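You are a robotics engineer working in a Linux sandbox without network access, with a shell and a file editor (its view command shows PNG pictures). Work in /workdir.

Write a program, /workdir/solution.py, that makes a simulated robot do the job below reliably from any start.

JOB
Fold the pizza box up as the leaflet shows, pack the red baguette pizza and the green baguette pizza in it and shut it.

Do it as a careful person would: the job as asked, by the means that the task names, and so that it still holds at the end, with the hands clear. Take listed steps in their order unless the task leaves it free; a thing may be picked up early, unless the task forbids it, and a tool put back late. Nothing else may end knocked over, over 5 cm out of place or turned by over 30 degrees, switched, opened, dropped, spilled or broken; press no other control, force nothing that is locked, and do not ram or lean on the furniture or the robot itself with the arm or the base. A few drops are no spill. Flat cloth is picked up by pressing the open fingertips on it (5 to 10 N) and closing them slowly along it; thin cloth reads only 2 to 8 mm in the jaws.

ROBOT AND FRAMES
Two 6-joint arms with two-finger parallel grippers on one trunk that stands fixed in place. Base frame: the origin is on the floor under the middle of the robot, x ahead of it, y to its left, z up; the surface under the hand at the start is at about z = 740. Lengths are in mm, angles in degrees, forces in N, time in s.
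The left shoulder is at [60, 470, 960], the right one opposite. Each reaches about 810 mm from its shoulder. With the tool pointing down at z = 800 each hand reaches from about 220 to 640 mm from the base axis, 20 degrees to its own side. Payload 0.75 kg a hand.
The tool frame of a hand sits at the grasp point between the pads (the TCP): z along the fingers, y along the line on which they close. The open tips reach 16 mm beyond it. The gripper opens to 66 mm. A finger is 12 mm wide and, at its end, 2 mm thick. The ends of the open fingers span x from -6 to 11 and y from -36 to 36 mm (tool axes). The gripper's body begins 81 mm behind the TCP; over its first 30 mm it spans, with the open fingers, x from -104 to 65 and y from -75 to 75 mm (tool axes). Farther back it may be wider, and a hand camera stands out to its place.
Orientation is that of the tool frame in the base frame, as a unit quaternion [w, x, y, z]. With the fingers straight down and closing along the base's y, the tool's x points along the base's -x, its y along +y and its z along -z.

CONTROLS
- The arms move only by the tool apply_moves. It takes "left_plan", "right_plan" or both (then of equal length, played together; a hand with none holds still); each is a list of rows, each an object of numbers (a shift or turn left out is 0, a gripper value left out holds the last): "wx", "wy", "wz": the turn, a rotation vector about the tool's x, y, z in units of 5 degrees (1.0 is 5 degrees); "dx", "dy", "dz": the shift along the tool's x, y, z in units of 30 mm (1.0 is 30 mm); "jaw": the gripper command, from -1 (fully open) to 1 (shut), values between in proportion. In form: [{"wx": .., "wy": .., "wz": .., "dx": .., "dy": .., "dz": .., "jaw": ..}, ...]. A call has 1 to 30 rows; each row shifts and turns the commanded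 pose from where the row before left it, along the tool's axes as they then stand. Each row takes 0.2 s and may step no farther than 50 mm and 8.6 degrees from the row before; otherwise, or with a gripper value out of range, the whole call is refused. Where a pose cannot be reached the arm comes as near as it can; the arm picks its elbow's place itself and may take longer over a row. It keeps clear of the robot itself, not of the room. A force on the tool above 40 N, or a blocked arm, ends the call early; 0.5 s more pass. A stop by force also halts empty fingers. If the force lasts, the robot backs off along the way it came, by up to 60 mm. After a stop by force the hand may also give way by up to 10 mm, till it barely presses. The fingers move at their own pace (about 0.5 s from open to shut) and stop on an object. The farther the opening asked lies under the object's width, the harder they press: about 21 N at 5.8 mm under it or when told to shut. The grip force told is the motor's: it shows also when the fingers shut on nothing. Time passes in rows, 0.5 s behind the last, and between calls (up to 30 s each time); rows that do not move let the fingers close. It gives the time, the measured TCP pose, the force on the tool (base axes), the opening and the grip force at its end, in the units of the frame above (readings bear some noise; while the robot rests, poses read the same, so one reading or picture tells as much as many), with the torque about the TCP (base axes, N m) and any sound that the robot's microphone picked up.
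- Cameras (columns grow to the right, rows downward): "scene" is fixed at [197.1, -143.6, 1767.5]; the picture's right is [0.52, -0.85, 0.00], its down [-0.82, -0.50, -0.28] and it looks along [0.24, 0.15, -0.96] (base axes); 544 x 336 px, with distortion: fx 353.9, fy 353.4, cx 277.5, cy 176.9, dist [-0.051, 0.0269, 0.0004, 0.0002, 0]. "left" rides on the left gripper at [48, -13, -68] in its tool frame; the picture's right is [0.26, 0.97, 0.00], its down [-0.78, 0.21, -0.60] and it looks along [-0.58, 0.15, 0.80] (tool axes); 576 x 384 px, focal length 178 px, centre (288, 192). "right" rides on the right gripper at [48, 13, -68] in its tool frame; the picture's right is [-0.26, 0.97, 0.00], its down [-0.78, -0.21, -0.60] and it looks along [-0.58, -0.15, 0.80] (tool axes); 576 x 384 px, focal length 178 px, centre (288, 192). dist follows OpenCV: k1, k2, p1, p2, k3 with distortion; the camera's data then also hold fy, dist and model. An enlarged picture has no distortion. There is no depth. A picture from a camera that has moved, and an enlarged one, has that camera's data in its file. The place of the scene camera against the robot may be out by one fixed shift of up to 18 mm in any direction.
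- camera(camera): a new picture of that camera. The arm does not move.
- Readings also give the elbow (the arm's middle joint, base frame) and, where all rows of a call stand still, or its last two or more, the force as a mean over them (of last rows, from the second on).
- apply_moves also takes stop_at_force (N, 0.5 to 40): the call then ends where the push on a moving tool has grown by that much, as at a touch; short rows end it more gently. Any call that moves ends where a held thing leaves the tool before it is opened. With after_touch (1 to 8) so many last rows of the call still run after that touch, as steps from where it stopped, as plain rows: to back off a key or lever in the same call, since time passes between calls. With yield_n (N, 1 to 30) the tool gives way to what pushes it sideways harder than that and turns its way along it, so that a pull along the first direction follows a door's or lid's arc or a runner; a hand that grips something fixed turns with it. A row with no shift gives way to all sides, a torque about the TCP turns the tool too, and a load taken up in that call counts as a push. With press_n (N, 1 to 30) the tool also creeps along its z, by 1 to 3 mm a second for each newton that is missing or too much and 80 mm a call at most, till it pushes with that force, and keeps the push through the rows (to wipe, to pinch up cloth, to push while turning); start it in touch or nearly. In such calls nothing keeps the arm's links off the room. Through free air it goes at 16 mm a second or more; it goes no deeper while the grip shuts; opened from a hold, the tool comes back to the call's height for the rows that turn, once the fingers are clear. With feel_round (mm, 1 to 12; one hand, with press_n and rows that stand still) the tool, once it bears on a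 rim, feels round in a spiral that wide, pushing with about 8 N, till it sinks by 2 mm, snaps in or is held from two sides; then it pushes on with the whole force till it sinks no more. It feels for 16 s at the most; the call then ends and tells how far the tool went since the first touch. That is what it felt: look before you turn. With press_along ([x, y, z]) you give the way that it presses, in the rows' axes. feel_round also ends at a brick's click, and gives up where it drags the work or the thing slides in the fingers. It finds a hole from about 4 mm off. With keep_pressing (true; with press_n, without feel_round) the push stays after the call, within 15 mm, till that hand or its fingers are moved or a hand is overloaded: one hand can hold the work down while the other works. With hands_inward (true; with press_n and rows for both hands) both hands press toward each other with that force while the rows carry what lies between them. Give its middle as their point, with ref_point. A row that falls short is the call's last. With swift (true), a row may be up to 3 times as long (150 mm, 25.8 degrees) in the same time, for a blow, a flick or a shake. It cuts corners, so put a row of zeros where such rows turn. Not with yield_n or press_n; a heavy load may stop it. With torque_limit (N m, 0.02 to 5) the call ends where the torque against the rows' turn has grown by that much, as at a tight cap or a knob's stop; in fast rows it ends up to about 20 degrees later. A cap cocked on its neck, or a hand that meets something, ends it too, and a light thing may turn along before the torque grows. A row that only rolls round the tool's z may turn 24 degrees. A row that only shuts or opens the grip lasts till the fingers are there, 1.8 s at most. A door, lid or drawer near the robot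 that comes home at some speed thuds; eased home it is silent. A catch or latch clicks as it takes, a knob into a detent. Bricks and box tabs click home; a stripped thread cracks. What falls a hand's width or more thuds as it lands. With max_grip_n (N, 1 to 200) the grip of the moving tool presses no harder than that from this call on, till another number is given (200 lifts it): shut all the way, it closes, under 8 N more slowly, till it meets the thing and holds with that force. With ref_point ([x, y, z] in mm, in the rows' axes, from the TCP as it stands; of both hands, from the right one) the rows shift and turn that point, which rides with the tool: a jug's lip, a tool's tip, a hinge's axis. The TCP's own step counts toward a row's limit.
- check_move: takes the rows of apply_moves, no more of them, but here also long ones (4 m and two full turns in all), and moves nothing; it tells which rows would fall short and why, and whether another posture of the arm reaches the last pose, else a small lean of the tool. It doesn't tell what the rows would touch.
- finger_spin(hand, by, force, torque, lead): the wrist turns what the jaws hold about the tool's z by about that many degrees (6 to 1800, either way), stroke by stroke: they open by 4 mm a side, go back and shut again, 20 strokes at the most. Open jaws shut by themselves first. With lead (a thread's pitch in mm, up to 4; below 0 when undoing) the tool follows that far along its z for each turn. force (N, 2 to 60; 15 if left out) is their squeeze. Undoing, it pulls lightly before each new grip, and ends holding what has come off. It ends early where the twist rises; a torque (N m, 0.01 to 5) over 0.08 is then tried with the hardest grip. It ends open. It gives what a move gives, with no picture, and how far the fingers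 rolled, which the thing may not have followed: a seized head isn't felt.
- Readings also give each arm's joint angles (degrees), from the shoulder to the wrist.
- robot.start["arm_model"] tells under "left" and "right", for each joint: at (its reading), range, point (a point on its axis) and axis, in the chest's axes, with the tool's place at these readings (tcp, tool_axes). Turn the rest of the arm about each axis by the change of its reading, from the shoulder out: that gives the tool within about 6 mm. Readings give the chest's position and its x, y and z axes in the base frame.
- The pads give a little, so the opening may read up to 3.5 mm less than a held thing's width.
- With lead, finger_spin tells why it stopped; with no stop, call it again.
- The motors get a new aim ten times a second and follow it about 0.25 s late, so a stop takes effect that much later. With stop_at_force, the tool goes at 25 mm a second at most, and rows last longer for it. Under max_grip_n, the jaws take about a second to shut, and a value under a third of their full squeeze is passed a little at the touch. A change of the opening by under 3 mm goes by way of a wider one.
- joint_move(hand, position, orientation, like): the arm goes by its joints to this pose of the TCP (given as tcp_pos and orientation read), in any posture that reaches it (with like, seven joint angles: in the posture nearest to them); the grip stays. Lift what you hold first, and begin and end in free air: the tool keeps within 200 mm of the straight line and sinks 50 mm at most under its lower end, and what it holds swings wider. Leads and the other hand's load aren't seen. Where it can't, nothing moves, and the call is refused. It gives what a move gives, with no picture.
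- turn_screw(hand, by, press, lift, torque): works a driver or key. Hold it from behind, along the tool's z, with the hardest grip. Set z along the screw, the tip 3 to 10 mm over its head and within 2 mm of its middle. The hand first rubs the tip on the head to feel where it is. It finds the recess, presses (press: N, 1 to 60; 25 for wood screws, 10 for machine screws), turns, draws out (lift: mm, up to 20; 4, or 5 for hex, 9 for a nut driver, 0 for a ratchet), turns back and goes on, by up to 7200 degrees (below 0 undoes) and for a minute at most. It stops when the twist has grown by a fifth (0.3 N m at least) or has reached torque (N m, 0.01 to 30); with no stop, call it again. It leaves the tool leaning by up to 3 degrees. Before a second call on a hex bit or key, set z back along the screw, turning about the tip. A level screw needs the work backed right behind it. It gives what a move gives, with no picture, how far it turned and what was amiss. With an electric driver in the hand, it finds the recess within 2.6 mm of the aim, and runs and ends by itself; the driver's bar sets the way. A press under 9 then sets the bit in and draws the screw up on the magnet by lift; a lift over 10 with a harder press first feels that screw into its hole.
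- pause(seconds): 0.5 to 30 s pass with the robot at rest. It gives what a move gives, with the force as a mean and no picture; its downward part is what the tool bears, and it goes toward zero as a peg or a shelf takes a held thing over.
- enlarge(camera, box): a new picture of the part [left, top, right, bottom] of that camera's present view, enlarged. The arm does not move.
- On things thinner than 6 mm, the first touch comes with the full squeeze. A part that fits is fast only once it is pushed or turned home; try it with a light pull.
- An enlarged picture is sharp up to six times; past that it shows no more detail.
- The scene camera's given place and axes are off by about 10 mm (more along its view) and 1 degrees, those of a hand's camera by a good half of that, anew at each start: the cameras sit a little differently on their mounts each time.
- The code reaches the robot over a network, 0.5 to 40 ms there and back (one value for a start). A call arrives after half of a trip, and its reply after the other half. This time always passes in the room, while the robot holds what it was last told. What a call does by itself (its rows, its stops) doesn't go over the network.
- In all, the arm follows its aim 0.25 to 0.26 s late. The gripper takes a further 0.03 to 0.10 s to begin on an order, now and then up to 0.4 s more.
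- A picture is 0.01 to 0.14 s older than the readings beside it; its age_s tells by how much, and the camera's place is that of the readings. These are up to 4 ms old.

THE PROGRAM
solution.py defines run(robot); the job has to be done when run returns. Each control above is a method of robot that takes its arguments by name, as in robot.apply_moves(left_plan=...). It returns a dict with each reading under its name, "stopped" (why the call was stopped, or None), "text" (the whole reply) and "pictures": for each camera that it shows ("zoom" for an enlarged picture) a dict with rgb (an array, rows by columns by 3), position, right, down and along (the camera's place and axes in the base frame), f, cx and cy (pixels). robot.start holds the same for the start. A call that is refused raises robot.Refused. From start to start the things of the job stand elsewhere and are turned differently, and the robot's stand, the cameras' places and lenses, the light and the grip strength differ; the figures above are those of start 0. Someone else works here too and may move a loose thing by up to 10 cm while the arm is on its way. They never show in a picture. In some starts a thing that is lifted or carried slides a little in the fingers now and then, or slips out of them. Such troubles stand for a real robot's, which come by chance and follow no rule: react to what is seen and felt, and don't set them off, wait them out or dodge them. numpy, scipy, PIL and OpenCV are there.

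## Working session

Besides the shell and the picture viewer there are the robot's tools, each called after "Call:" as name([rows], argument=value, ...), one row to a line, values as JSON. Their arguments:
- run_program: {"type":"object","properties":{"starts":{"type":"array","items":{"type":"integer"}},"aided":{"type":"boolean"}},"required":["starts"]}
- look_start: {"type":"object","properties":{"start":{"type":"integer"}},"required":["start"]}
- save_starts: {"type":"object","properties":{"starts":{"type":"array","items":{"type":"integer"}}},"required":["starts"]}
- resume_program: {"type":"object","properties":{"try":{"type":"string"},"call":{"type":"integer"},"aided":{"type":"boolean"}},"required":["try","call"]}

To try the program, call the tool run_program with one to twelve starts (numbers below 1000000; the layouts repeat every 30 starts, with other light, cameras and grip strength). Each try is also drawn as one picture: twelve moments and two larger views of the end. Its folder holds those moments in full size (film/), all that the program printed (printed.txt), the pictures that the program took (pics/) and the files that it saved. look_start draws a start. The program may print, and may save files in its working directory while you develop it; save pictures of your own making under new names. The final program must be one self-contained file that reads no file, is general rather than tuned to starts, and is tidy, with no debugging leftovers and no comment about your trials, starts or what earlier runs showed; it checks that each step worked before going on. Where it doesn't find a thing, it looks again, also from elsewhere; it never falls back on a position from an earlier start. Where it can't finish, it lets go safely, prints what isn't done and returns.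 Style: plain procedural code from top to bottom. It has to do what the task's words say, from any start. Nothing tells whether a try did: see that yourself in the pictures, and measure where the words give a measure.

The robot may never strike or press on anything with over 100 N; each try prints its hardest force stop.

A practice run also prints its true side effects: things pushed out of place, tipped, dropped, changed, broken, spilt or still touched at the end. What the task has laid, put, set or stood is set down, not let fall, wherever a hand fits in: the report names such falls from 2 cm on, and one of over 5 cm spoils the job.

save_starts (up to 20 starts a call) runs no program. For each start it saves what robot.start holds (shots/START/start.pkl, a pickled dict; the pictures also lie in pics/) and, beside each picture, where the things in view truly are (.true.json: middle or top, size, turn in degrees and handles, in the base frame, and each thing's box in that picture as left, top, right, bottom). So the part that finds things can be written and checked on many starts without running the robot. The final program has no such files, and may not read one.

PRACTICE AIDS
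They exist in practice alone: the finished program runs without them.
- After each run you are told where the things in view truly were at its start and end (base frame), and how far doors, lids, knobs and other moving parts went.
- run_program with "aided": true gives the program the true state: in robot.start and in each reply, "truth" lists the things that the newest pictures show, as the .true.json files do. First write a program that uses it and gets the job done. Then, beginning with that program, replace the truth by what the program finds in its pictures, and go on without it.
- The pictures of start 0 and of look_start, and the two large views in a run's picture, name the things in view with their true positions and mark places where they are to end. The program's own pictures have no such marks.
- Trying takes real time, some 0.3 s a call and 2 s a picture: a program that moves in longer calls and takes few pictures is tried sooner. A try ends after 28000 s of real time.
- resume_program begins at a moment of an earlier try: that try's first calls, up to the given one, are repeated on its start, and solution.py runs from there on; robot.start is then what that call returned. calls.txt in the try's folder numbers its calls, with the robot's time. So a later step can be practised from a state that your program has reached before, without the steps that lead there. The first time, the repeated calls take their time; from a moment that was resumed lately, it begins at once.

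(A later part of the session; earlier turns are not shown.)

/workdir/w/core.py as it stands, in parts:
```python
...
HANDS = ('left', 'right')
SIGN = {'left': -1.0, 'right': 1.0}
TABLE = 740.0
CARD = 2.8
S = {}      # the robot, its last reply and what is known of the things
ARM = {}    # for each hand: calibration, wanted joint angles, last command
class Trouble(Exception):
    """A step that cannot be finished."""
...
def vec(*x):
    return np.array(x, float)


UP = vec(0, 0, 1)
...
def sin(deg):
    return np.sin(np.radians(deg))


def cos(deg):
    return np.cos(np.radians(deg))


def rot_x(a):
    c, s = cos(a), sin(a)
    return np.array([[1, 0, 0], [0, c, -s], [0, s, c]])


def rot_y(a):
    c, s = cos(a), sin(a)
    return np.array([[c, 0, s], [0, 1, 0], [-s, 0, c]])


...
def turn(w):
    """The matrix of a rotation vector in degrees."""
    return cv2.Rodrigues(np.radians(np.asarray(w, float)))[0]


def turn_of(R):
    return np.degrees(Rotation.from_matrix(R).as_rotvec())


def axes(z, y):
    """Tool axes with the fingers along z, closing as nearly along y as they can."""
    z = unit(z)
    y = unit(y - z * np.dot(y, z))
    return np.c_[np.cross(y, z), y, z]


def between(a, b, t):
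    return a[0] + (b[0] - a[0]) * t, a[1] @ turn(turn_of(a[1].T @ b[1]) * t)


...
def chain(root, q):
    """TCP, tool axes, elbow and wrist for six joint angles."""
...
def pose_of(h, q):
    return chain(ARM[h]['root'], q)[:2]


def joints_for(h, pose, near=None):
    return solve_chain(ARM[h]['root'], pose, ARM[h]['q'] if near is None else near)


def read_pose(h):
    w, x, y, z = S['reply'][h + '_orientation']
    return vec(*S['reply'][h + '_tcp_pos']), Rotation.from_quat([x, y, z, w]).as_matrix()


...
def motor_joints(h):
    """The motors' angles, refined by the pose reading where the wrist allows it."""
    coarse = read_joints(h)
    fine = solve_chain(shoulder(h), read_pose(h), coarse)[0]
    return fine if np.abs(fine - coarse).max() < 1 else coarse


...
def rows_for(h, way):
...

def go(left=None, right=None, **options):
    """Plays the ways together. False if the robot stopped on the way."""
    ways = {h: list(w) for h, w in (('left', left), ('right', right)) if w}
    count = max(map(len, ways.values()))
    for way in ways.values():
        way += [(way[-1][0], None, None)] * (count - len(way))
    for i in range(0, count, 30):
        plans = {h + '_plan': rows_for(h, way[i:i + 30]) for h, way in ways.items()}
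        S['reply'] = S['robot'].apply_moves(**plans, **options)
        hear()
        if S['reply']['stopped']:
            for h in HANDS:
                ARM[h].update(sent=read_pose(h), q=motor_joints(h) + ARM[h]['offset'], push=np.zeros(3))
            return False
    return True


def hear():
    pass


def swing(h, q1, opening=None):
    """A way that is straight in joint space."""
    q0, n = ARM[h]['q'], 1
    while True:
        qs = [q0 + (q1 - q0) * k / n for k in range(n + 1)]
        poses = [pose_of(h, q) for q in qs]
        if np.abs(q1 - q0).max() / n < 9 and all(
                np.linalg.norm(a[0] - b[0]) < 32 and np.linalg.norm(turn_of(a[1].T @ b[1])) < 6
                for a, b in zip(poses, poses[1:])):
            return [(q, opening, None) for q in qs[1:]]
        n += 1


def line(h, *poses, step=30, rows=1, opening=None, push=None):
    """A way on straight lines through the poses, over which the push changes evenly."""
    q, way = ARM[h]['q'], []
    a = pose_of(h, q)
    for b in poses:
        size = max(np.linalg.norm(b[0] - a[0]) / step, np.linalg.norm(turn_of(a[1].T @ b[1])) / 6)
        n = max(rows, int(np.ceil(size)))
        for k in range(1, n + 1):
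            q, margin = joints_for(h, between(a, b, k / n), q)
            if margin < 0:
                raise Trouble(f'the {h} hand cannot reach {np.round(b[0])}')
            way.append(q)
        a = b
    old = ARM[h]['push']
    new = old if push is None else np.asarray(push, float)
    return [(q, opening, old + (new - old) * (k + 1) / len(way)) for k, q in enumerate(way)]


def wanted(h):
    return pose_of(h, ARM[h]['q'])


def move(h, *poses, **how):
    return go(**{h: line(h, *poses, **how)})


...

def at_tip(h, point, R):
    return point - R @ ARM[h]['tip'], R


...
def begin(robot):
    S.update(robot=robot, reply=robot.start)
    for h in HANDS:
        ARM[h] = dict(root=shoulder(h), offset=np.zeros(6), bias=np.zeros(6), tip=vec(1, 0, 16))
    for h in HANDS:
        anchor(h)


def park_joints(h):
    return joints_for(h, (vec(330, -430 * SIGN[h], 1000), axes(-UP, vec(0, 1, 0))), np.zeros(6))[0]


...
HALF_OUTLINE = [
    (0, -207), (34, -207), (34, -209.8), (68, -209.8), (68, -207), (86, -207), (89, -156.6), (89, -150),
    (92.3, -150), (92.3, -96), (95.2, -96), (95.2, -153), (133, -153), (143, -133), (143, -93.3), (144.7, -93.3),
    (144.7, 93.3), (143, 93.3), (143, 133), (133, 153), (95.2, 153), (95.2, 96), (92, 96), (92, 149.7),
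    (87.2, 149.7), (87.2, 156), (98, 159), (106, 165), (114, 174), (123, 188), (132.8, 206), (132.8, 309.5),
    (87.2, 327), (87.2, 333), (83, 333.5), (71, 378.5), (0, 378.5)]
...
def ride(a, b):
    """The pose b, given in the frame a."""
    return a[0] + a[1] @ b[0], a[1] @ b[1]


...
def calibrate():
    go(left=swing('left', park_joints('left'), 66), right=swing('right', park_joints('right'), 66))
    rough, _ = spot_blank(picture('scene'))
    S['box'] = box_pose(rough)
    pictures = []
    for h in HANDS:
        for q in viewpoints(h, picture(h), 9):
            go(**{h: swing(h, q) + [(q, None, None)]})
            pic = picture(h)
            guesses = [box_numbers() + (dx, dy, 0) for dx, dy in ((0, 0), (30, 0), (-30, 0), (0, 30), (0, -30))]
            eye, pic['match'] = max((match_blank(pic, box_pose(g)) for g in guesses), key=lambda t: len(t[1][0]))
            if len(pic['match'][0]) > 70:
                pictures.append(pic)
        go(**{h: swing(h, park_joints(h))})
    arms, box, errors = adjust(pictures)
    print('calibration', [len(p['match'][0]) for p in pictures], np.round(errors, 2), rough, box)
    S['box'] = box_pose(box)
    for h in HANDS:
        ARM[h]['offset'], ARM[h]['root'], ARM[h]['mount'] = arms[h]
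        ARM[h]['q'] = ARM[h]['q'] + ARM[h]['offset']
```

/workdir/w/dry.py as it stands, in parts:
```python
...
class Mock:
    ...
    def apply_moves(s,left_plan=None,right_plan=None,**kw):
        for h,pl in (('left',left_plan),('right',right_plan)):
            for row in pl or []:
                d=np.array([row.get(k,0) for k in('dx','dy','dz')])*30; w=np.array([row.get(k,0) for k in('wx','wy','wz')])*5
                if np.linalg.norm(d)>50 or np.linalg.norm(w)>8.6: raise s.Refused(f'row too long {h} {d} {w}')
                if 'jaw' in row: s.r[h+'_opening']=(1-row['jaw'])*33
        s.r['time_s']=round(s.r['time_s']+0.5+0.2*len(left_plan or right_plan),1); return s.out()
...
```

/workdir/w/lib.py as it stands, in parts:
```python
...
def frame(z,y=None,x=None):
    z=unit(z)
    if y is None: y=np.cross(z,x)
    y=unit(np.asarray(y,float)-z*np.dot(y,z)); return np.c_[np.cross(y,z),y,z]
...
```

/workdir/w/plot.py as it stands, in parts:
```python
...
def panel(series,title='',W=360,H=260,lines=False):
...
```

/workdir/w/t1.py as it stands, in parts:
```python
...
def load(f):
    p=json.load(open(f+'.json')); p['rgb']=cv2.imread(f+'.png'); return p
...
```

```bash
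cd /workdir; ls start0/pics; cat w/dry.py w/lg.py w/top.py w/tile.py; cat shots/22/pics/*scene*.true.json | head -c 5000; ls shots/22 shots/22/pics
```

```text
000_left.json
000_left.png
000_right.json
000_right.png
000_scene.json
000_scene.png
# kinematic dry run of solution.py: python3 w/dry.py START...
import sys,pickle,json,numpy as np,importlib.util,io,contextlib,os
from scipy.spatial.transform import Rotation as Rot
sp=importlib.util.spec_from_file_location('sol','/workdir/solution.py'); sol=importlib.util.module_from_spec(sp); sp.loader.exec_module(sol)
class Mock:
    class Refused(Exception): pass
    def __init__(s,n):
        s.start=pickle.load(open(f'/workdir/shots/{n}/start.pkl','rb')); T={}
        for c in ['scene','left','right']:
            for t in json.load(open(f'/workdir/shots/{n}/pics/000_{c}.true.json'))['things']: T[t['name']]=t
        s.truth=list(T.values()); s.start['truth']=s.truth; s.r=dict(s.start); s.calls=0; s.T=T
        key=tuple(s.start['left_tcp_pos']); b=T['pizza box']
        sol.CACHE[key]=[b['centre'][0],b['centre'][1],b['yaw']]+[0]*6+[60,470,960,48,-13,-68]+list(sol.turn_of(np.array([[.2574,.9663,0],[-.7751,.2071,-.5969],[-.577,.153,.8023]]).T))+[0]*6+[60,-470,960,48,13,-68]+list(sol.turn_of(np.array([[-.2548,.967,0],[-.776,-.2038,-.5969],[-.577,-.1528,.8023]]).T))
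    def out(s,**kw):
        r=dict(s.r); r.update(stopped=None,text='',pictures={}); r.update(kw); s.calls+=1
        for h in sol.HANDS:
            a=sol.ARM.get(h,{})
            if 'q' not in a: continue
            p,R=sol.chain(sol.shoulder(h),a['q'])[:2]; pen=max(0,740-(p+R@a['tip'])[2]); q=sol.solve_chain(sol.shoulder(h),(p+[0,0,pen],R),a['q'])[0]
            x,y,z,w=Rot.from_matrix(R).as_quat(); sg=sol.SIGN[h]
            r[h+'_tcp_pos']=list(p+[0,0,pen]); r[h+'_orientation']=[w,x,y,z]; r[h+'_ft_force']=list(np.array([0,0,pen*2])-a['push']); r[h+'_joint angles']=[sg*q[0],q[1],0,q[2],sg*q[3],q[4],sg*q[5]]
        s.r=r; return r
    def apply_moves(s,left_plan=None,right_plan=None,**kw):
        for h,pl in (('left',left_plan),('right',right_plan)):
            for row in pl or []:
                d=np.array([row.get(k,0) for k in('dx','dy','dz')])*30; w=np.array([row.get(k,0) for k in('wx','wy','wz')])*5
                if np.linalg.norm(d)>50 or np.linalg.norm(w)>8.6: raise s.Refused(f'row too long {h} {d} {w}')
                if 'jaw' in row: s.r[h+'_opening']=(1-row['jaw'])*33
        s.r['time_s']=round(s.r['time_s']+0.5+0.2*len(left_plan or right_plan),1); return s.out()
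    def joint_move(s,hand,position,orientation,like=None): return s.out()
    def camera(s,camera): return s.out(pictures={camera:s.start['pictures'][camera]},truth=s.truth)
    def enlarge(s,camera,box): return s.out(pictures={'zoom':s.start['pictures'][camera]},truth=s.truth)
    def pause(s,seconds): return s.out()
os.chdir('/tmp'); sol.DRY=True
for n in sys.argv[1:]:
    sol.S.clear(); sol.ARM.clear(); m=Mock(int(n)); b=io.StringIO()
    with contextlib.redirect_stdout(b): sol.run(m)
    o=b.getvalue(); bad=[l for l in o.split('\n') if 'Trouble' in l or 'Error' in l or 'Exception' in l or 'Refused' in l or 'COLL' in l]
    print(n,'calls',m.calls,'t',m.r['time_s'],*(bad[-3:] or ['ok']),sep=' | ')
    if (bad and len(sys.argv)==2) or os.environ.get('V'): print(o[-int(os.environ.get('V',700)):])
import pickle,sys,numpy as np
sys.path.insert(0,'w'); import core as c
np.set_printoptions(precision=1,suppress=True,linewidth=200)
L=pickle.load(open(sys.argv[1]+'/log.pkl','rb')); a,b=int(sys.argv[2]),int(sys.argv[3])
for i,(arm,r,box) in list(enumerate(L))[a:b]:
    R=box[1] if box else np.eye(3)
    print(i,r['time_s'],*[f"{h[0]} want{-arm[h][1]@R} got{np.array(r[h+'_ft_force'])@R} o{r[h+'_opening']} g{r[h+'_finger_force']} p{(np.array(r[h+'_tcp_pos'])-box[0])@R if box else ''}" for h in (sys.argv[4:] or('left','right'))],r['stopped'] or '')
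import pickle,numpy as np,cv2,sys
sys.path.insert(0,'w'); from lib import project
o=[]
for s in map(int,sys.argv[1:]):
    p=pickle.load(open(f'shots/{s}/start.pkl','rb'))['pictures']['scene']
    X,Y=np.meshgrid(np.arange(900,100,-4.),np.arange(900,-600,-4.),indexing='ij')
    uv=project(p,np.c_[X.ravel(),Y.ravel(),np.full(X.size,740.)]).reshape(*X.shape,2).astype(np.float32)
    im=cv2.remap(np.ascontiguousarray(p['rgb'][...,::-1]),uv[...,0],uv[...,1],cv2.INTER_LINEAR)
    for x in (200,300,400,600): cv2.line(im,(0,(900-x)//4),(6,(900-x)//4),(0,255,255)); cv2.line(im,(368,(900-x)//4),(374,(900-x)//4),(0,255,255))
    cv2.line(im,(225,190),(225,200),(0,255,255)); cv2.putText(im,str(s),(8,14),0,.5,(0,255,255)); o.append(im)
while len(o)%4: o.append(o[0]*0)
cv2.imwrite('w/t.png',np.vstack([np.hstack(o[i:i+4]) for i in range(0,len(o),4)]))
import sys,cv2,numpy as np
# tile.py out ncol scale files...
out,nc,sc=sys.argv[1],int(sys.argv[2]),float(sys.argv[3])
ims=[cv2.imread(f) for f in sys.argv[4:]]
h=max(i.shape[0] for i in ims); w=max(i.shape[1] for i in ims)
o=[]
for f,i in zip(sys.argv[4:],ims):
    c=np.zeros((h,w,3),np.uint8); c[:i.shape[0],:i.shape[1]]=i
    c=cv2.resize(c,None,fx=sc,fy=sc,interpolation=cv2.INTER_CUBIC if sc>1 else cv2.INTER_AREA)
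    cv2.putText(c,f.split('/')[-1][:-4],(3,12),0,0.4,(0,255,255),1); o.append(c)
while len(o)%nc: o.append(np.zeros_like(o[0]))
cv2.imwrite(out,np.vstack([np.hstack(o[i:i+nc]) for i in range(0,len(o),nc)]))
{"time_s": 0.0, "things": [{"name": "pizza box", "centre": [382.0, 96.0, 741.0], "size": [183.0, 193.0, 3.0], "yaw": 2.0, "tilt": 0, "foot_top_z": [740.0, 743.0], "box": [205, 179, 300, 272]}, {"name": "red baguette pizza", "centre": [612.0, -184.0, 761.0], "size": [43.0, 142.0, 18.0], "yaw": -52.0, "tilt": 0, "foot_top_z": [752.0, 769.0], "box": [376, 182, 395, 234]}, {"name": "pizza box inside", "top": [382.0, 98.0, 743.0], "size": [156.0, 156.0], "yaw": 2.0}, {"name": "green baguette pizza", "centre": [573.0, -129.0, 761.0], "size": [43.0, 142.0, 18.0], "yaw": -57.0, "tilt": 0, "foot_top_z": [752.0, 769.0], "box": [353, 183, 369, 235]}, {"name": "pizza box left back ear", "centre": [260.0, 215.0, 741.0], "handles": [[270.0, 238.0, 741.0]], "moves": "turns", "axis": [1.0, 0.03, 0.0], "pivot": [260.0, 186.0, 741.0], "now": 0.0, "shut_open": [90.0, 0.0], "box": [179, 225, 205, 251]}, {"name": "pizza box left side", "centre": [264.0, 92.0, 741.0], "moves": "turns", "axis": [-0.03, 1.0, 0.0], "pivot": [290.0, 93.0, 741.0], "now": -0.0, "shut_open": [90.0, 0.0], "box": [194, 235, 264, 289]}, {"name": "pizza box back wall", "centre": [378.0, 219.0, 741.0], "moves": "turns", "axis": [1.0, 0.03, 0.0], "pivot": [379.0, 192.0, 741.0], "now": -0.0, "shut_open": [90.0, 0.0], "box": [188, 170, 241, 235]}, {"name": "pizza box left lid wing", "centre": [267.0, 337.0, 741.0], "handles": [[251.0, 349.0, 741.0]], "moves": "turns", "axis": [-0.03, 1.0, 0.0], "pivot": [288.0, 335.0, 741.0], "now": 0.0, "shut_open": [90.0, 0.0], "box": [146, 203, 187, 228]}, {"name": "pizza box lid", "centre":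 [375.0, 337.0, 741.0], "moves": "turns", "axis": [1.0, 0.03, 0.0], "pivot": [378.0, 245.0, 741.0], "now": 0.0, "shut_open": [90.0, 0.0], "box": [152, 139, 224, 223]}, {"name": "pizza box right back ear", "centre": [496.0, 222.0, 741.0], "handles": [[491.0, 244.0, 741.0]], "moves": "turns", "axis": [1.0, 0.03, 0.0], "pivot": [498.0, 192.0, 741.0], "now": 0.0, "shut_open": [90.0, 0.0], "box": [225, 158, 251, 179]}, {"name": "pizza box right side", "centre": [500.0, 99.0, 741.0], "moves": "turns", "axis": [0.03, -1.0, 0.0], "pivot": [473.0, 98.0, 741.0], "now": 0.0, "shut_open": [90.0, 0.0], "box": [242, 164, 309, 214]}, {"name": "pizza box left front ear", "centre": [267.0, -30.0, 741.0], "handles": [[278.0, -52.0, 741.0]], "moves": "turns", "axis": [-1.0, -0.03, 0.0], "pivot": [266.0, -1.0, 741.0], "now": -0.0, "shut_open": [90.0, 0.0], "box": [255, 273, 283, 297]}, {"name": "pizza box front wall", "centre": [385.0, -27.0, 741.0], "moves": "turns", "axis": [-1.0, -0.03, 0.0], "pivot": [384.0, -1.0, 741.0], "now": -0.0, "shut_open": [90.0, 0.0], "box": [265, 215, 318, 283]}, {"name": "pizza box wall top", "centre": [386.0, -57.0, 741.0], "moves": "turns", "axis": [-1.0, -0.03, 0.0], "pivot": [386.0, -54.0, 741.0], "now": -0.0, "shut_open": [90.0, 0.0], "box": [284, 225, 319, 283]}, {"name": "pizza box right lid wing", "centre": [483.0, 344.0, 741.0], "handles": [[498.0, 356.0, 741.0]], "moves": "turns", "axis": [0.03, -1.0, 0.0], "pivot": [462.0, 340.0, 741.0], "now": 0.0, "shut_open": [90.0, 0.0], "box": [174, 131, 223, 170]}, {"name": "pizza box inner wall", "centre": [387.0, -87.0, 741.0], "handles": [[387.0, -105.0, 741.0]], "moves": "turns", "axis": [-1.0, -0.03, 0.0], "pivot": [386.0, -61.0, 741.0], "now": -0.0, "shut_open": [90.0, 0.0], "box": [285, 227, 334, 293]}]}shots/22:
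pics
start.pkl

shots/22/pics:
000_left.json
000_left.png
000_left.true.json
000_right.json
000_right.png
000_right.true.json
000_scene.json
000_scene.png
000_scene.true.json
```

View /workdir/start0/pics/000_scene.png

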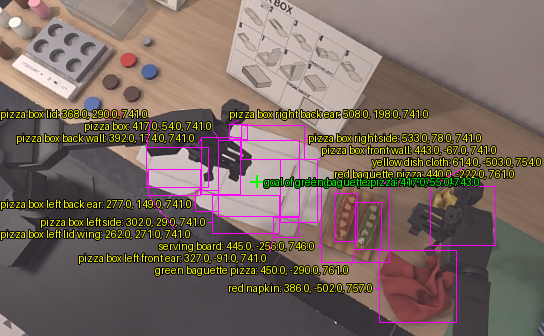

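```bash
cd /workdir; cat > /tmp/h.py <<'E'
import json,numpy as np,collections
D=collections.defaultdict(list)
for s in range(30):
    T={}
    for c in ('left','right','scene'):
        for t in json.load(open(f'shots/{s}/pics/000_{c}.true.json'))['things']: T[t['name']]=t
    b=T['pizza box']; a=np.radians(b['yaw']); R=np.array([[np.cos(a),-np.sin(a)],[np.sin(a),np.cos(a)]])
    for n,t in T.items():
        if 'pivot' in t: D[n].append((np.array(t['pivot'][:2])-b['centre'][:2])@R)
    print(s,b['centre'][:2],b['yaw'],[(n[:5],[int(x) for x in t['centre'][:2]],int(t.get('yaw',0))) for n,t in T.items() if 'pizza box' not in n and 'centre' in t and ('board' in n or 'leaf' in n or 'baguette' in n)])
for n,v in D.items(): print(n,np.mean(v,0).round(2),len(v))
print(set(n for s in range(30) for c in ('left','right','scene') for n in [t['name'] for t in json.load(open(f'shots/{s}/pics/000_{c}.true.json'))['things']] if 'pizza box' not in n))
E
python3 /tmp/h.py; python3 w/top.py 0 1 2 3 4 5 6 7 8 9 10 11 12 13 14 20
```

```text
0 [417.0, 54.0] 12.0 [('red b', [440, -222], 101), ('green', [450, -290], 96), ('servi', [445, -256], 98)]
1 [397.0, 144.0] -18.0 [('red b', [487, -152], 91), ('green', [485, -220], 86), ('servi', [486, -186], 88)]
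2 [354.0, 122.0] -10.0 [('red b', [568, -178], -81), ('green', [561, -110], -86), ('servi', [564, -144], -84)]
3 [385.0, 139.0] 23.0 [('red b', [452, -130], 92), ('green', [451, -198], 87), ('servi', [451, -164], 89)]
4 [350.0, 154.0] 17.0 [('red b', [501, -138], 115), ('green', [527, -201], 110), ('servi', [514, -169], 112)]
5 [336.0, -21.0] -2.0 [('red b', [342, -296], 105), ('green', [356, -362], 100), ('servi', [349, -329], 102)]
6 [484.0, 218.0] -5.0 [('red b', [408, -109], 5), ('green', [340, -110], 0), ('servi', [374, -109], 2)]
7 [454.0, 203.0] 0.0 [('red b', [377, -86], 63), ('green', [342, -145], 58), ('servi', [359, -115], 60)]
8 [409.0, 123.0] -4.0 [('red b', [485, -225], 1), ('green', [417, -222], -4), ('servi', [451, -223], -2)]
9 [494.0, 224.0] 12.0 [('red b', [402, -88], 88), ('green', [396, -155], 83), ('servi', [399, -121], 85)]
10 [375.0, 142.0] 12.0 [('red b', [425, -188], -88), ('green', [427, -120], -93), ('servi', [426, -154], -91)]
11 [393.0, 154.0] -21.0 [('red b', [489, -135], 78), ('green', [471, -201], 73), ('servi', [480, -168], 75)]
12 [377.0, 116.0] -8.0 [('red b', [392, -172], 84), ('green', [381, -239], 79), ('servi', [387, -205], 81)]
13 [483.0, 198.0] -6.0 [('red b', [549, -104], 90), ('green', [545, -172], 85)]
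14 [380.0, 130.0] 35.0 [('red b', [354, -154], 99), ('green', [362, -221], 94), ('servi', [358, -188], 96)]
15 [362.0, 83.0] 6.0 [('red b', [530, -154], 122), ('green', [563, -214], 117), ('servi', [547, -184], 119)]
16 [396.0, 220.0] 18.0 [('red b', [526, -116], 10), ('green', [458, -125], 5), ('servi', [492, -121], 7)]
17 [348.0, 57.0] -12.0 [('red b', [404, -217], 92), ('green', [403, -285], 87), ('servi', [404, -251], 89)]
18 [335.0, 122.0] 5.0 [('red b', [360, -152], 83), ('green', [348, -219], 78), ('servi', [354, -185], 80)]
19 [433.0, 90.0] 4.0 [('red b', [528, -293], -67), ('green', [504, -229], -72)]
20 [514.0, 245.0] -17.0 [('red b', [394, -65], 96), ('green', [398, -133], 91), ('servi', [396, -99], 93)]
21 [493.0, 181.0] -18.0 [('red b', [501, -133], 103), ('green', [513, -200], 98)]
22 [382.0, 96.0] 2.0 [('red b', [612, -184], -52), ('green', [573, -129], -57)]
23 [368.0, 83.0] 25.0 [('red b', [487, -228], 124), ('green', [522, -286], 119), ('servi', [505, -257], 121)]
24 [373.0, 101.0] -18.0 [('red b', [488, -137], 112), ('green', [510, -201], 107)]
25 [361.0, 79.0] -14.0 [('red b', [549, -278], 53), ('green', [506, -330], 48), ('servi', [527, -304], 50)]
26 [356.0, 86.0] 18.0 [('red b', [513, -253], -77), ('green', [501, -187], -82), ('servi', [507, -220], -80)]
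27 [476.0, 216.0] -18.0 [('red b', [379, -83], 105), ('green', [393, -150], 100)]
28 [427.0, 247.0] -8.0 [('red b', [406, -94], 95), ('green', [408, -162], 90), ('servi', [407, -128], 92)]
29 [426.0, 96.0] -13.0 [('red b', [553, -252], 75), ('green', [532, -317], 70), ('servi', [543, -284], 72)]
pizza box left side [-91.38  -0.13] 30
pizza box left back ear [-118.79   93.04] 30
pizza box back wall [ 0.16 96.43] 30
pizza box left front ear [-118.68  -93.38] 29
pizza box front wall [ 7.000e-02 -9.678e+01] 30
pizza box right side [ 9.155e+01 -9.000e-02] 29
pizza box left lid wing [-86.98 241.3 ] 10
pizza box right back ear [118.69  93.07] 25
pizza box lid [  0.21 149.48] 16
pizza box inner wall [   0.23 -156.47] 29
pizza box wall top [   0.16 -149.79] 29
pizza box right front ear [118.8  -93.23] 22
pizza box right lid wing [ 87.23 241.16] 3
{'green baguette pizza', 'serving board', 'divider stand', 'yellow dish cloth', 'red napkin', 'red baguette pizza', 'divider'}
```

View /workdir/w/t.png

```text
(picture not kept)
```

```bash
cd /workdir
python3 - <<'E'
import json
for s in range(30):
    T={}
    for c in ('left','right','scene'):
        for t in json.load(open(f'shots/{s}/pics/000_{c}.true.json'))['things']: T[t['name']]=t
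    for n,t in T.items():
        if 'divider' in n: print(s,t)
E
cat runs/038_start23/calls.txt | head -8; cat w/cache.txt | cut -c1-120; cat shots/22/pics/000_scene.json; python3 -c "
import pickle;s=pickle.load(open('shots/22/start.pkl','rb'));print(s.keys());print(s['text'][:600])"
```

```text
13 {'name': 'divider', 'centre': [706.0, -800.0, 769.0], 'size': [186.0, 6.0, 46.0], 'yaw': 90.0, 'tilt': 0, 'foot_top_z': [746.0, 792.0], 'box': [496, 177, 570, 205]}
27 {'name': 'divider', 'centre': [756.0, -800.0, 769.0], 'size': [186.0, 6.0, 46.0], 'yaw': 90.0, 'tilt': 0, 'foot_top_z': [746.0, 792.0], 'box': [448, 103, 509, 116]}
27 {'name': 'divider stand', 'centre': [731.0, -800.0, 750.0], 'size': [100.0, 90.0, 20.0], 'yaw': 90.0, 'tilt': 0, 'foot_top_z': [740.0, 760.0], 'box': [460, 104, 491, 133]}
1 0.8 s joint_move
2 1.5 s joint_move
3 4.4 s apply_moves
4 7.9 s apply_moves
5 9.0 s apply_moves
6 9.9 s apply_moves
7 11.2 s apply_moves
8 12.1 s apply_moves
(277.9, 81.2, 1052.7):[378.644, 114.392, -8.909, -1.548, 0.42, -0.4, 2.647, -1.519, 1.378, 59.784, 472.022, 960.634, 47.
(313.6, 164.1, 1073.9):[379.42, 92.844, 1.066, -0.811, 0.091, 0.171, 0.481, -1.062, 0.377, 59.78, 470.989, 961.663, 41.5
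(332.5, 120.2, 987.7):[369.43, 79.838, 24.871, 0.382, -0.077, -0.131, -2.628, -0.848, 0.247, 59.969, 471.279, 960.3, 43.
{"position": [238.3, -89.7, 1950.9], "right": [0.5368, -0.8437, 0.0], "down": [-0.813, -0.5173, -0.2671], "along": [0.2254, 0.1434, -0.9637], "f": 447.1, "cx": 277.5, "cy": 176.9, "fy": 446.4, "dist": [-0.051, 0.0269, 0.0004, 0.0002, 0], "model": "radial", "age_s": 0.018}dict_keys(['stopped', 'text', 'time_s', 'left_tcp_pos', 'left_orientation', 'left_ft_force', 'left_wrist_torque', 'left_opening', 'left_finger_force', 'left_joint angles', 'left_elbow', 'right_tcp_pos', 'right_orientation', 'right_ft_force', 'right_wrist_torque', 'right_opening', 'right_finger_force', 'right_joint angles', 'right_elbow', 'chest position', 'chest axes', 'pictures', 'arm_model'])
time_s: 0.0
left_tcp_pos: [313.6, 164.1, 1073.9]
left_orientation: [-0.006, 0.002, 1.0, 0.008]
left_ft_force: [0.8, -0.4, -1.1]
left_wrist_torque: [0.01, -0.02, -0.02]
left_opening: 66.1
left_finger_force: 0.1
left_joint angles: [50.4, 8.4, 0.0, 76.8, 0.0, 96.1, 50.1]
left_elbow: [123.2, 393.2, 1246.9]
right_tcp_pos: [324.0, -719.2, 1044.5]
right_orientation: [-0.011, 0.001, 1.0, 0.009]
right_ft_force: [-0.7, 0.3, 0.7]
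right_wrist_torque: [-0.01, -0.01, -0.02]
right_opening: 66.0
right_finger_force: 0.0
right_joint angles: [-43.3, 1.8, 0.0, 90.9, -0.1, 89.0, -43.2]
right_elbow: [112.1, -515.8,
```

```bash
cd /workdir; cat > w/model.py <<'E'


# ---------------------------------------------------------------- the box's panels

def mirrored(half):
    return half + [(-u, v) for u, v in half[::-1]]


def make_panels():
    """For each panel: its parent, the middle of its crease, the way it lies from there, and its flat outline."""
    panels = {
        'base': (None, None, None, mirrored([(91.5, -96.5), (91.5, 96.5)])),
        'front wall': ('base', (0, -96.5), (0, -1), mirrored([(92.3, -150), (92.3, -96.5)])),
        'wall top': ('front wall', (0, -150), (0, -1), mirrored([(89, -156.6), (89, -150)])),
        'inner wall': ('wall top', (0, -156.6), (0, -1), mirrored(HALF_OUTLINE[1:7])),
        'back wall': ('base', (0, 96.5), (0, 1), mirrored([(92, 96.5), (92, 149.7)])),
        'lid': ('back wall', (0, 149.7), (0, 1), mirrored([(87.2, 149.7), (87.2, 333)])),
        'flap': ('lid', (0, 333), (0, 1), mirrored([(83, 333), (71, 378.5)]))}
    side = [(91.5, -93.3), (144.7, -93.3), (144.7, 93.3), (91.5, 93.3)]
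    ear = [(143, 93.3), (143, 133), (133, 153), (95.2, 153), (95.2, 93.3)]
    for s, where in ((-1, 'near'), (1, 'far')):
        panels[where + ' side'] = 'base', (s * 91.5, 0), (s, 0), [(s * u, v) for u, v in side[::s]]
        panels[where + ' wing'] = 'lid', (s * 87.2, 250), (s, 0), [(s * u, v) for u, v in HALF_OUTLINE[25:33][::s]]
        for f, end in ((-1, ' front ear'), (1, ' back ear')):
            panels[where + end] = where + ' side', (s * 119, f * 93.3), (0, f), [(s * u, f * v) for u, v in ear[::s * f]]
    return panels


PANELS = make_panels()


def crease_frame(name, fold=None):
    """At the middle of a crease: x the way the panel would lie unfolded, z out of the parent's inner face."""
    parent, point, out, _ = PANELS[name]
    return ride(panel_pose(parent, fold), (vec(*point, CARD / 2), np.c_[vec(*out, 0), vec(-out[1], out[0], 0), UP]))


def panel_pose(name, fold=None):
    """Where a panel's flat coordinates lie now, or would lie with some folds changed."""
    parent, point, out, _ = PANELS[name]
    if parent is None:
        return S['box']
    R = turn(vec(out[1], -out[0], 0) * {**S['fold'], **(fold or {})}[name])
    point = vec(*point, CARD / 2)
    return ride(panel_pose(parent, fold), (point - R @ point, R))


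def carried(pose, points):
    return np.asarray(points, float) @ pose[1].T + pose[0]


def panel_dots(name, step=10):
    """Points all over a flat panel."""
    outline = np.float32(PANELS[name][3])
    low, high = outline.min(0), outline.max(0)
    us, vs = (np.linspace(a, b, int((b - a) / step) + 2) for a, b in zip(low, high))
    return np.array([(u, v, CARD / 2) for u in us for v in vs if cv2.pointPolygonTest(outline, (u, v), True) > -1])


DOTS = {name: panel_dots(name) for name in PANELS}


# ---------------------------------------------------------------- room to move in
# Hands, arms and obstacles are sets of balls: rows of x, y, z and radius.

FINGER = [(1.5, 1, 11, 5), (1, 5, -4, 10), (-7, 10, -22, 11), (9, 10, -22, 11), (-14, 16, -50, 15), (14, 16, -50, 15)]
PALM = [(0, y, -86, 22) for y in (-60, -30, 0, 30, 60)] + [
    (-5, 0, -118, 38), (-80, 0, -120, 27), (-100, 0, -122, 27), (0, 0, -165, 36)]
FINGERS = 2 * len(FINGER)


def balls(h, q, opening):
    p, R, elbow, wrist = chain(ARM[h]['root'], q)
    hand = np.array([(x, s * (opening / 2 + y), z, r) for s in (1, -1) for x, y, z, r in FINGER]
                    + PALM + [(52, 13 * SIGN[h], -86, 15)])
    hand[:, :3] = carried((p, R), hand[:, :3])
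    return np.r_[hand, np.c_[np.linspace(wrist, elbow, 6), np.full(6, 42)]]


def balls_now(h):
    return balls(h, ARM[h]['q'], S['reply'][h + '_opening'])


def other(h):
    return HANDS[1 - HANDS.index(h)]


def gap(a, b):
    return (cdist(a[:, :3], b[:, :3]) - a[:, 3:] - b[:, 3]).min()


def obstacles(without=()):
    """The box, less some panels, and the other things on the table."""
    dots = np.concatenate([carried(panel_pose(name), DOTS[name]) for name in PANELS if name not in without])
    dots = dots[dots[:, 2] > TABLE + 4]
    return np.r_[np.c_[dots, np.full(len(dots), 2)], S['things']]


def room(body, things):
    """How far balls are from the table, the robot's own plinth and the things."""
    x, _, z, r = body.T
    plinth = np.hypot(np.maximum(x - 180, 0), np.maximum(z - 842, 0)) - r
    return min((z - r - TABLE).min(), plinth.min(), gap(body, things))


def rate(h, plan, things):
    """Ease (about 12 at best, under 0 if impossible), swept balls and first joint angles of a plan.

    A plan is a list of (pose, opening). Its fingers are meant to touch, so only the rest of the arm must stay clear."""
    steps = plan[:1]
    for (a, _), (b, opening) in zip(plan, plan[1:]):
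        n = int(max(np.linalg.norm(b[0] - a[0]) / 70, np.linalg.norm(turn_of(a[1].T @ b[1])) / 20)) + 1
        steps += [(between(a, b, k / n), opening) for k in range(1, n + 1)]
    q, ease, swept, qs = vec(0, 0, 90, 0, 60, 0), 12, [], []
    for pose, opening in steps:
        q, margin = joints_for(h, pose, q)
        ease = min(ease, margin, abs(q[4]) - 8, 60 - np.abs(q - qs[-1]).max() if qs else 12)
        if ease < 0:
            return ease - 100, None, None
        qs.append(q)
        swept.append(balls(h, q, opening))
    ease = min(ease, room(np.concatenate([body[FINGERS:] for body in swept]), things) + 2)
    return ease, np.concatenate(swept), qs[0]


def ranked(options, things):
    """Options are (hand, cost, plan, anything). Gives (merit, option, balls, joint angles), the best first."""
    found = []
    for option in options:
        ease, swept, q = rate(option[0], option[2], things)
        if ease > 0:
            found.append((ease - option[1], option, swept, q))
    return sorted(found, key=lambda entry: -entry[0])


def choose(options, things, what):
    found = ranked(options, things)
    if not found:
        raise Trouble(f'no hand can get at {what}')
    return found[0]


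def travel(h, goal, opening):
    """Brings the hand to the goal's joint angles, round the box, the things and the other arm."""
    things, start = np.r_[obstacles(), balls_now(other(h))], ARM[h]['q']
    free = lambda q: min(room(balls(h, q, o), things) for o in (opening, S['reply'][h + '_opening']))

    def raised(q, rise):
        p, R = pose_of(h, q)
        higher, margin = joints_for(h, (p + UP * rise, R), q)
        return [higher] if rise and margin > 2 and np.abs(higher - q).max() < 60 else []

    enough, best = min(25, free(start) - 1, free(goal) - 1), None
    for middle in ([], [park_joints(h)]):
        for rise in (0, 60, 130, 220):
            way = swing(h, *raised(start, rise), *middle, *raised(goal, rise), goal, opening=opening)
            least = min(free(q) for q, _, _ in way)
            if best is None or (best[0] < enough and least > best[0]):
                best = least, way
            if best[0] >= enough:
                break
        if best[0] >= enough:
            break
    if best[0] < min(enough, 5):
        raise Trouble(f'the {h} hand finds no free way')
    go(**{h: best[1] + [(goal, None, None)]})


def park(*hands):
    for h in hands or sorted(HANDS, key=lambda h: -wanted(h)[0][2]):
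        if np.abs(ARM[h]['q'] - park_joints(h)).max() > 1:
            ARM[h]['bias'] = np.zeros(6)
            travel(h, park_joints(h), 66)


def placed(frame, point, R, y=0):
    """The pose with axes R that has the lowest end of the fingers, y from their middle, at a point. All in a frame."""
    R = frame[1] @ R
    tip = vec(1.5 - 5.5 * np.clip(6 * R[2, 0], -1, 1), y, 16)
    return carried(frame, point) - R @ tip, R


def moved(pose, by):
    return pose[0] + by, pose[1]


def jaws_along_x(roll, lean, flip):
    """Fingers down and closing along x (the tool's y is flip * x), leaning about x, then rolled toward -x."""
    return rot_y(-roll) @ rot_x(lean) @ axes(-UP, vec(flip, 0, 0))
E
python3 - <<'E'
import re
s=open('/workdir/w/core.py').read()
s=s.replace("from scipy.spatial.transform import Rotation\n","from scipy.spatial.distance import cdist\nfrom scipy.spatial.transform import Rotation\n")
old=s[s.index("def go(left=None"):s.index("def line(h")]
new='''def go(left=None, right=None, **options):
    """Plays the ways together."""
    ways = {h: list(w) for h, w in (('left', left), ('right', right)) if w}
    count = max(map(len, ways.values()))
    for way in ways.values():
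        way += [(way[-1][0], None, None)] * (count - len(way))
    for i in range(0, count, 30):
        plans = {h + '_plan': rows_for(h, way[i:i + 30]) for h, way in ways.items()}
        S['reply'] = S['robot'].apply_moves(**plans, **options)
        hear()
        if S['reply']['stopped'] or 'fell short' in S['reply']['text']:
            for h in HANDS:
                ARM[h].update(sent=read_pose(h), q=motor_joints(h) + ARM[h]['offset'], push=np.zeros(3))
            raise Trouble(f"the arm stopped: {S['reply']['stopped'] or 'it fell short'}")


def hear():
    pass


def swing(h, *stops, opening=None):
    """A way through the stops that is straight in joint space."""
    way = []
    for q0, q1 in zip((ARM[h]['q'],) + stops, stops):
        n = int(np.abs(q1 - q0).max() / 9) + 1
        while True:
            qs = np.linspace(q0, q1, n + 1)
            poses = [pose_of(h, q) for q in qs]
            if all(np.linalg.norm(a[0] - b[0]) < 32 and np.linalg.norm(turn_of(a[1].T @ b[1])) < 6
                   for a, b in zip(poses, poses[1:])):
                break
            n += 1 + n // 8
        way += [(q, opening, None) for q in qs[1:]]
    return way


'''
s=s.replace(old,new)
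old=s[s.index("def line(h"):s.index("def wanted(h)")]
new='''def line(h, pose, opening=None, push=None, rows=1, after=None):
    """A straight way to the pose, over which the push changes evenly. It may go on from the end of another way."""
    q, _, old = after[-1] if after else (ARM[h]['q'], None, ARM[h]['push'])
    new = old if push is None else np.asarray(push, float)
    start, way = pose_of(h, q), list(after or [])
    size = max(np.linalg.norm(pose[0] - start[0]) / 28, np.linalg.norm(turn_of(start[1].T @ pose[1])) / 5.5,
               np.linalg.norm(new - old) / 9)
    n = max(rows, int(np.ceil(size)))
    for k in range(1, n + 1):
        q, margin = joints_for(h, between(start, pose, k / n), q)
        if margin < 0:
            raise Trouble(f'the {h} hand cannot reach {np.round(pose[0])}')
        way.append((q, opening, old + (new - old) * k / n))
    return way


'''
s=s.replace(old,new)
old=s[s.index("def move(h"):s.index("def at_tip")]
new='''def move(h, *poses, opening=None, push=None, rows=1, **options):
    way = None
    for pose in poses:
        way = line(h, pose, opening, push, rows, way)
    go(**{h: way}, **options)


def shift(h, by, **how):
    p, R = wanted(h)
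    move(h, (p + by, R), **how)


'''
s=s.replace(old,new)
s=s.replace("swing('left', park_joints('left'), 66), right=swing('right', park_joints('right'), 66)","swing('left', park_joints('left'), opening=66), right=swing('right', park_joints('right'), opening=66)")
s=s.replace("S.update(robot=robot, reply=robot.start)","S.update(robot=robot, reply=robot.start, fold=dict.fromkeys(PANELS, 0.0), things=np.zeros((0, 4)))")
open('/workdir/w/core.py','w').write(s)
E
grep -n "fell short" -r runs/*/printed.txt | head -3
python3 - <<'E'
exec(open('/workdir/w/core.py').read()); print(HALF_OUTLINE[25:33], HALF_OUTLINE[1:7])
E
```

```text
[(87.2, 156), (98, 159), (106, 165), (114, 174), (123, 188), (132.8, 206), (132.8, 309.5), (87.2, 327)] [(34, -207), (34, -209.8), (68, -209.8), (68, -207), (86, -207), (89, -156.6)]
```

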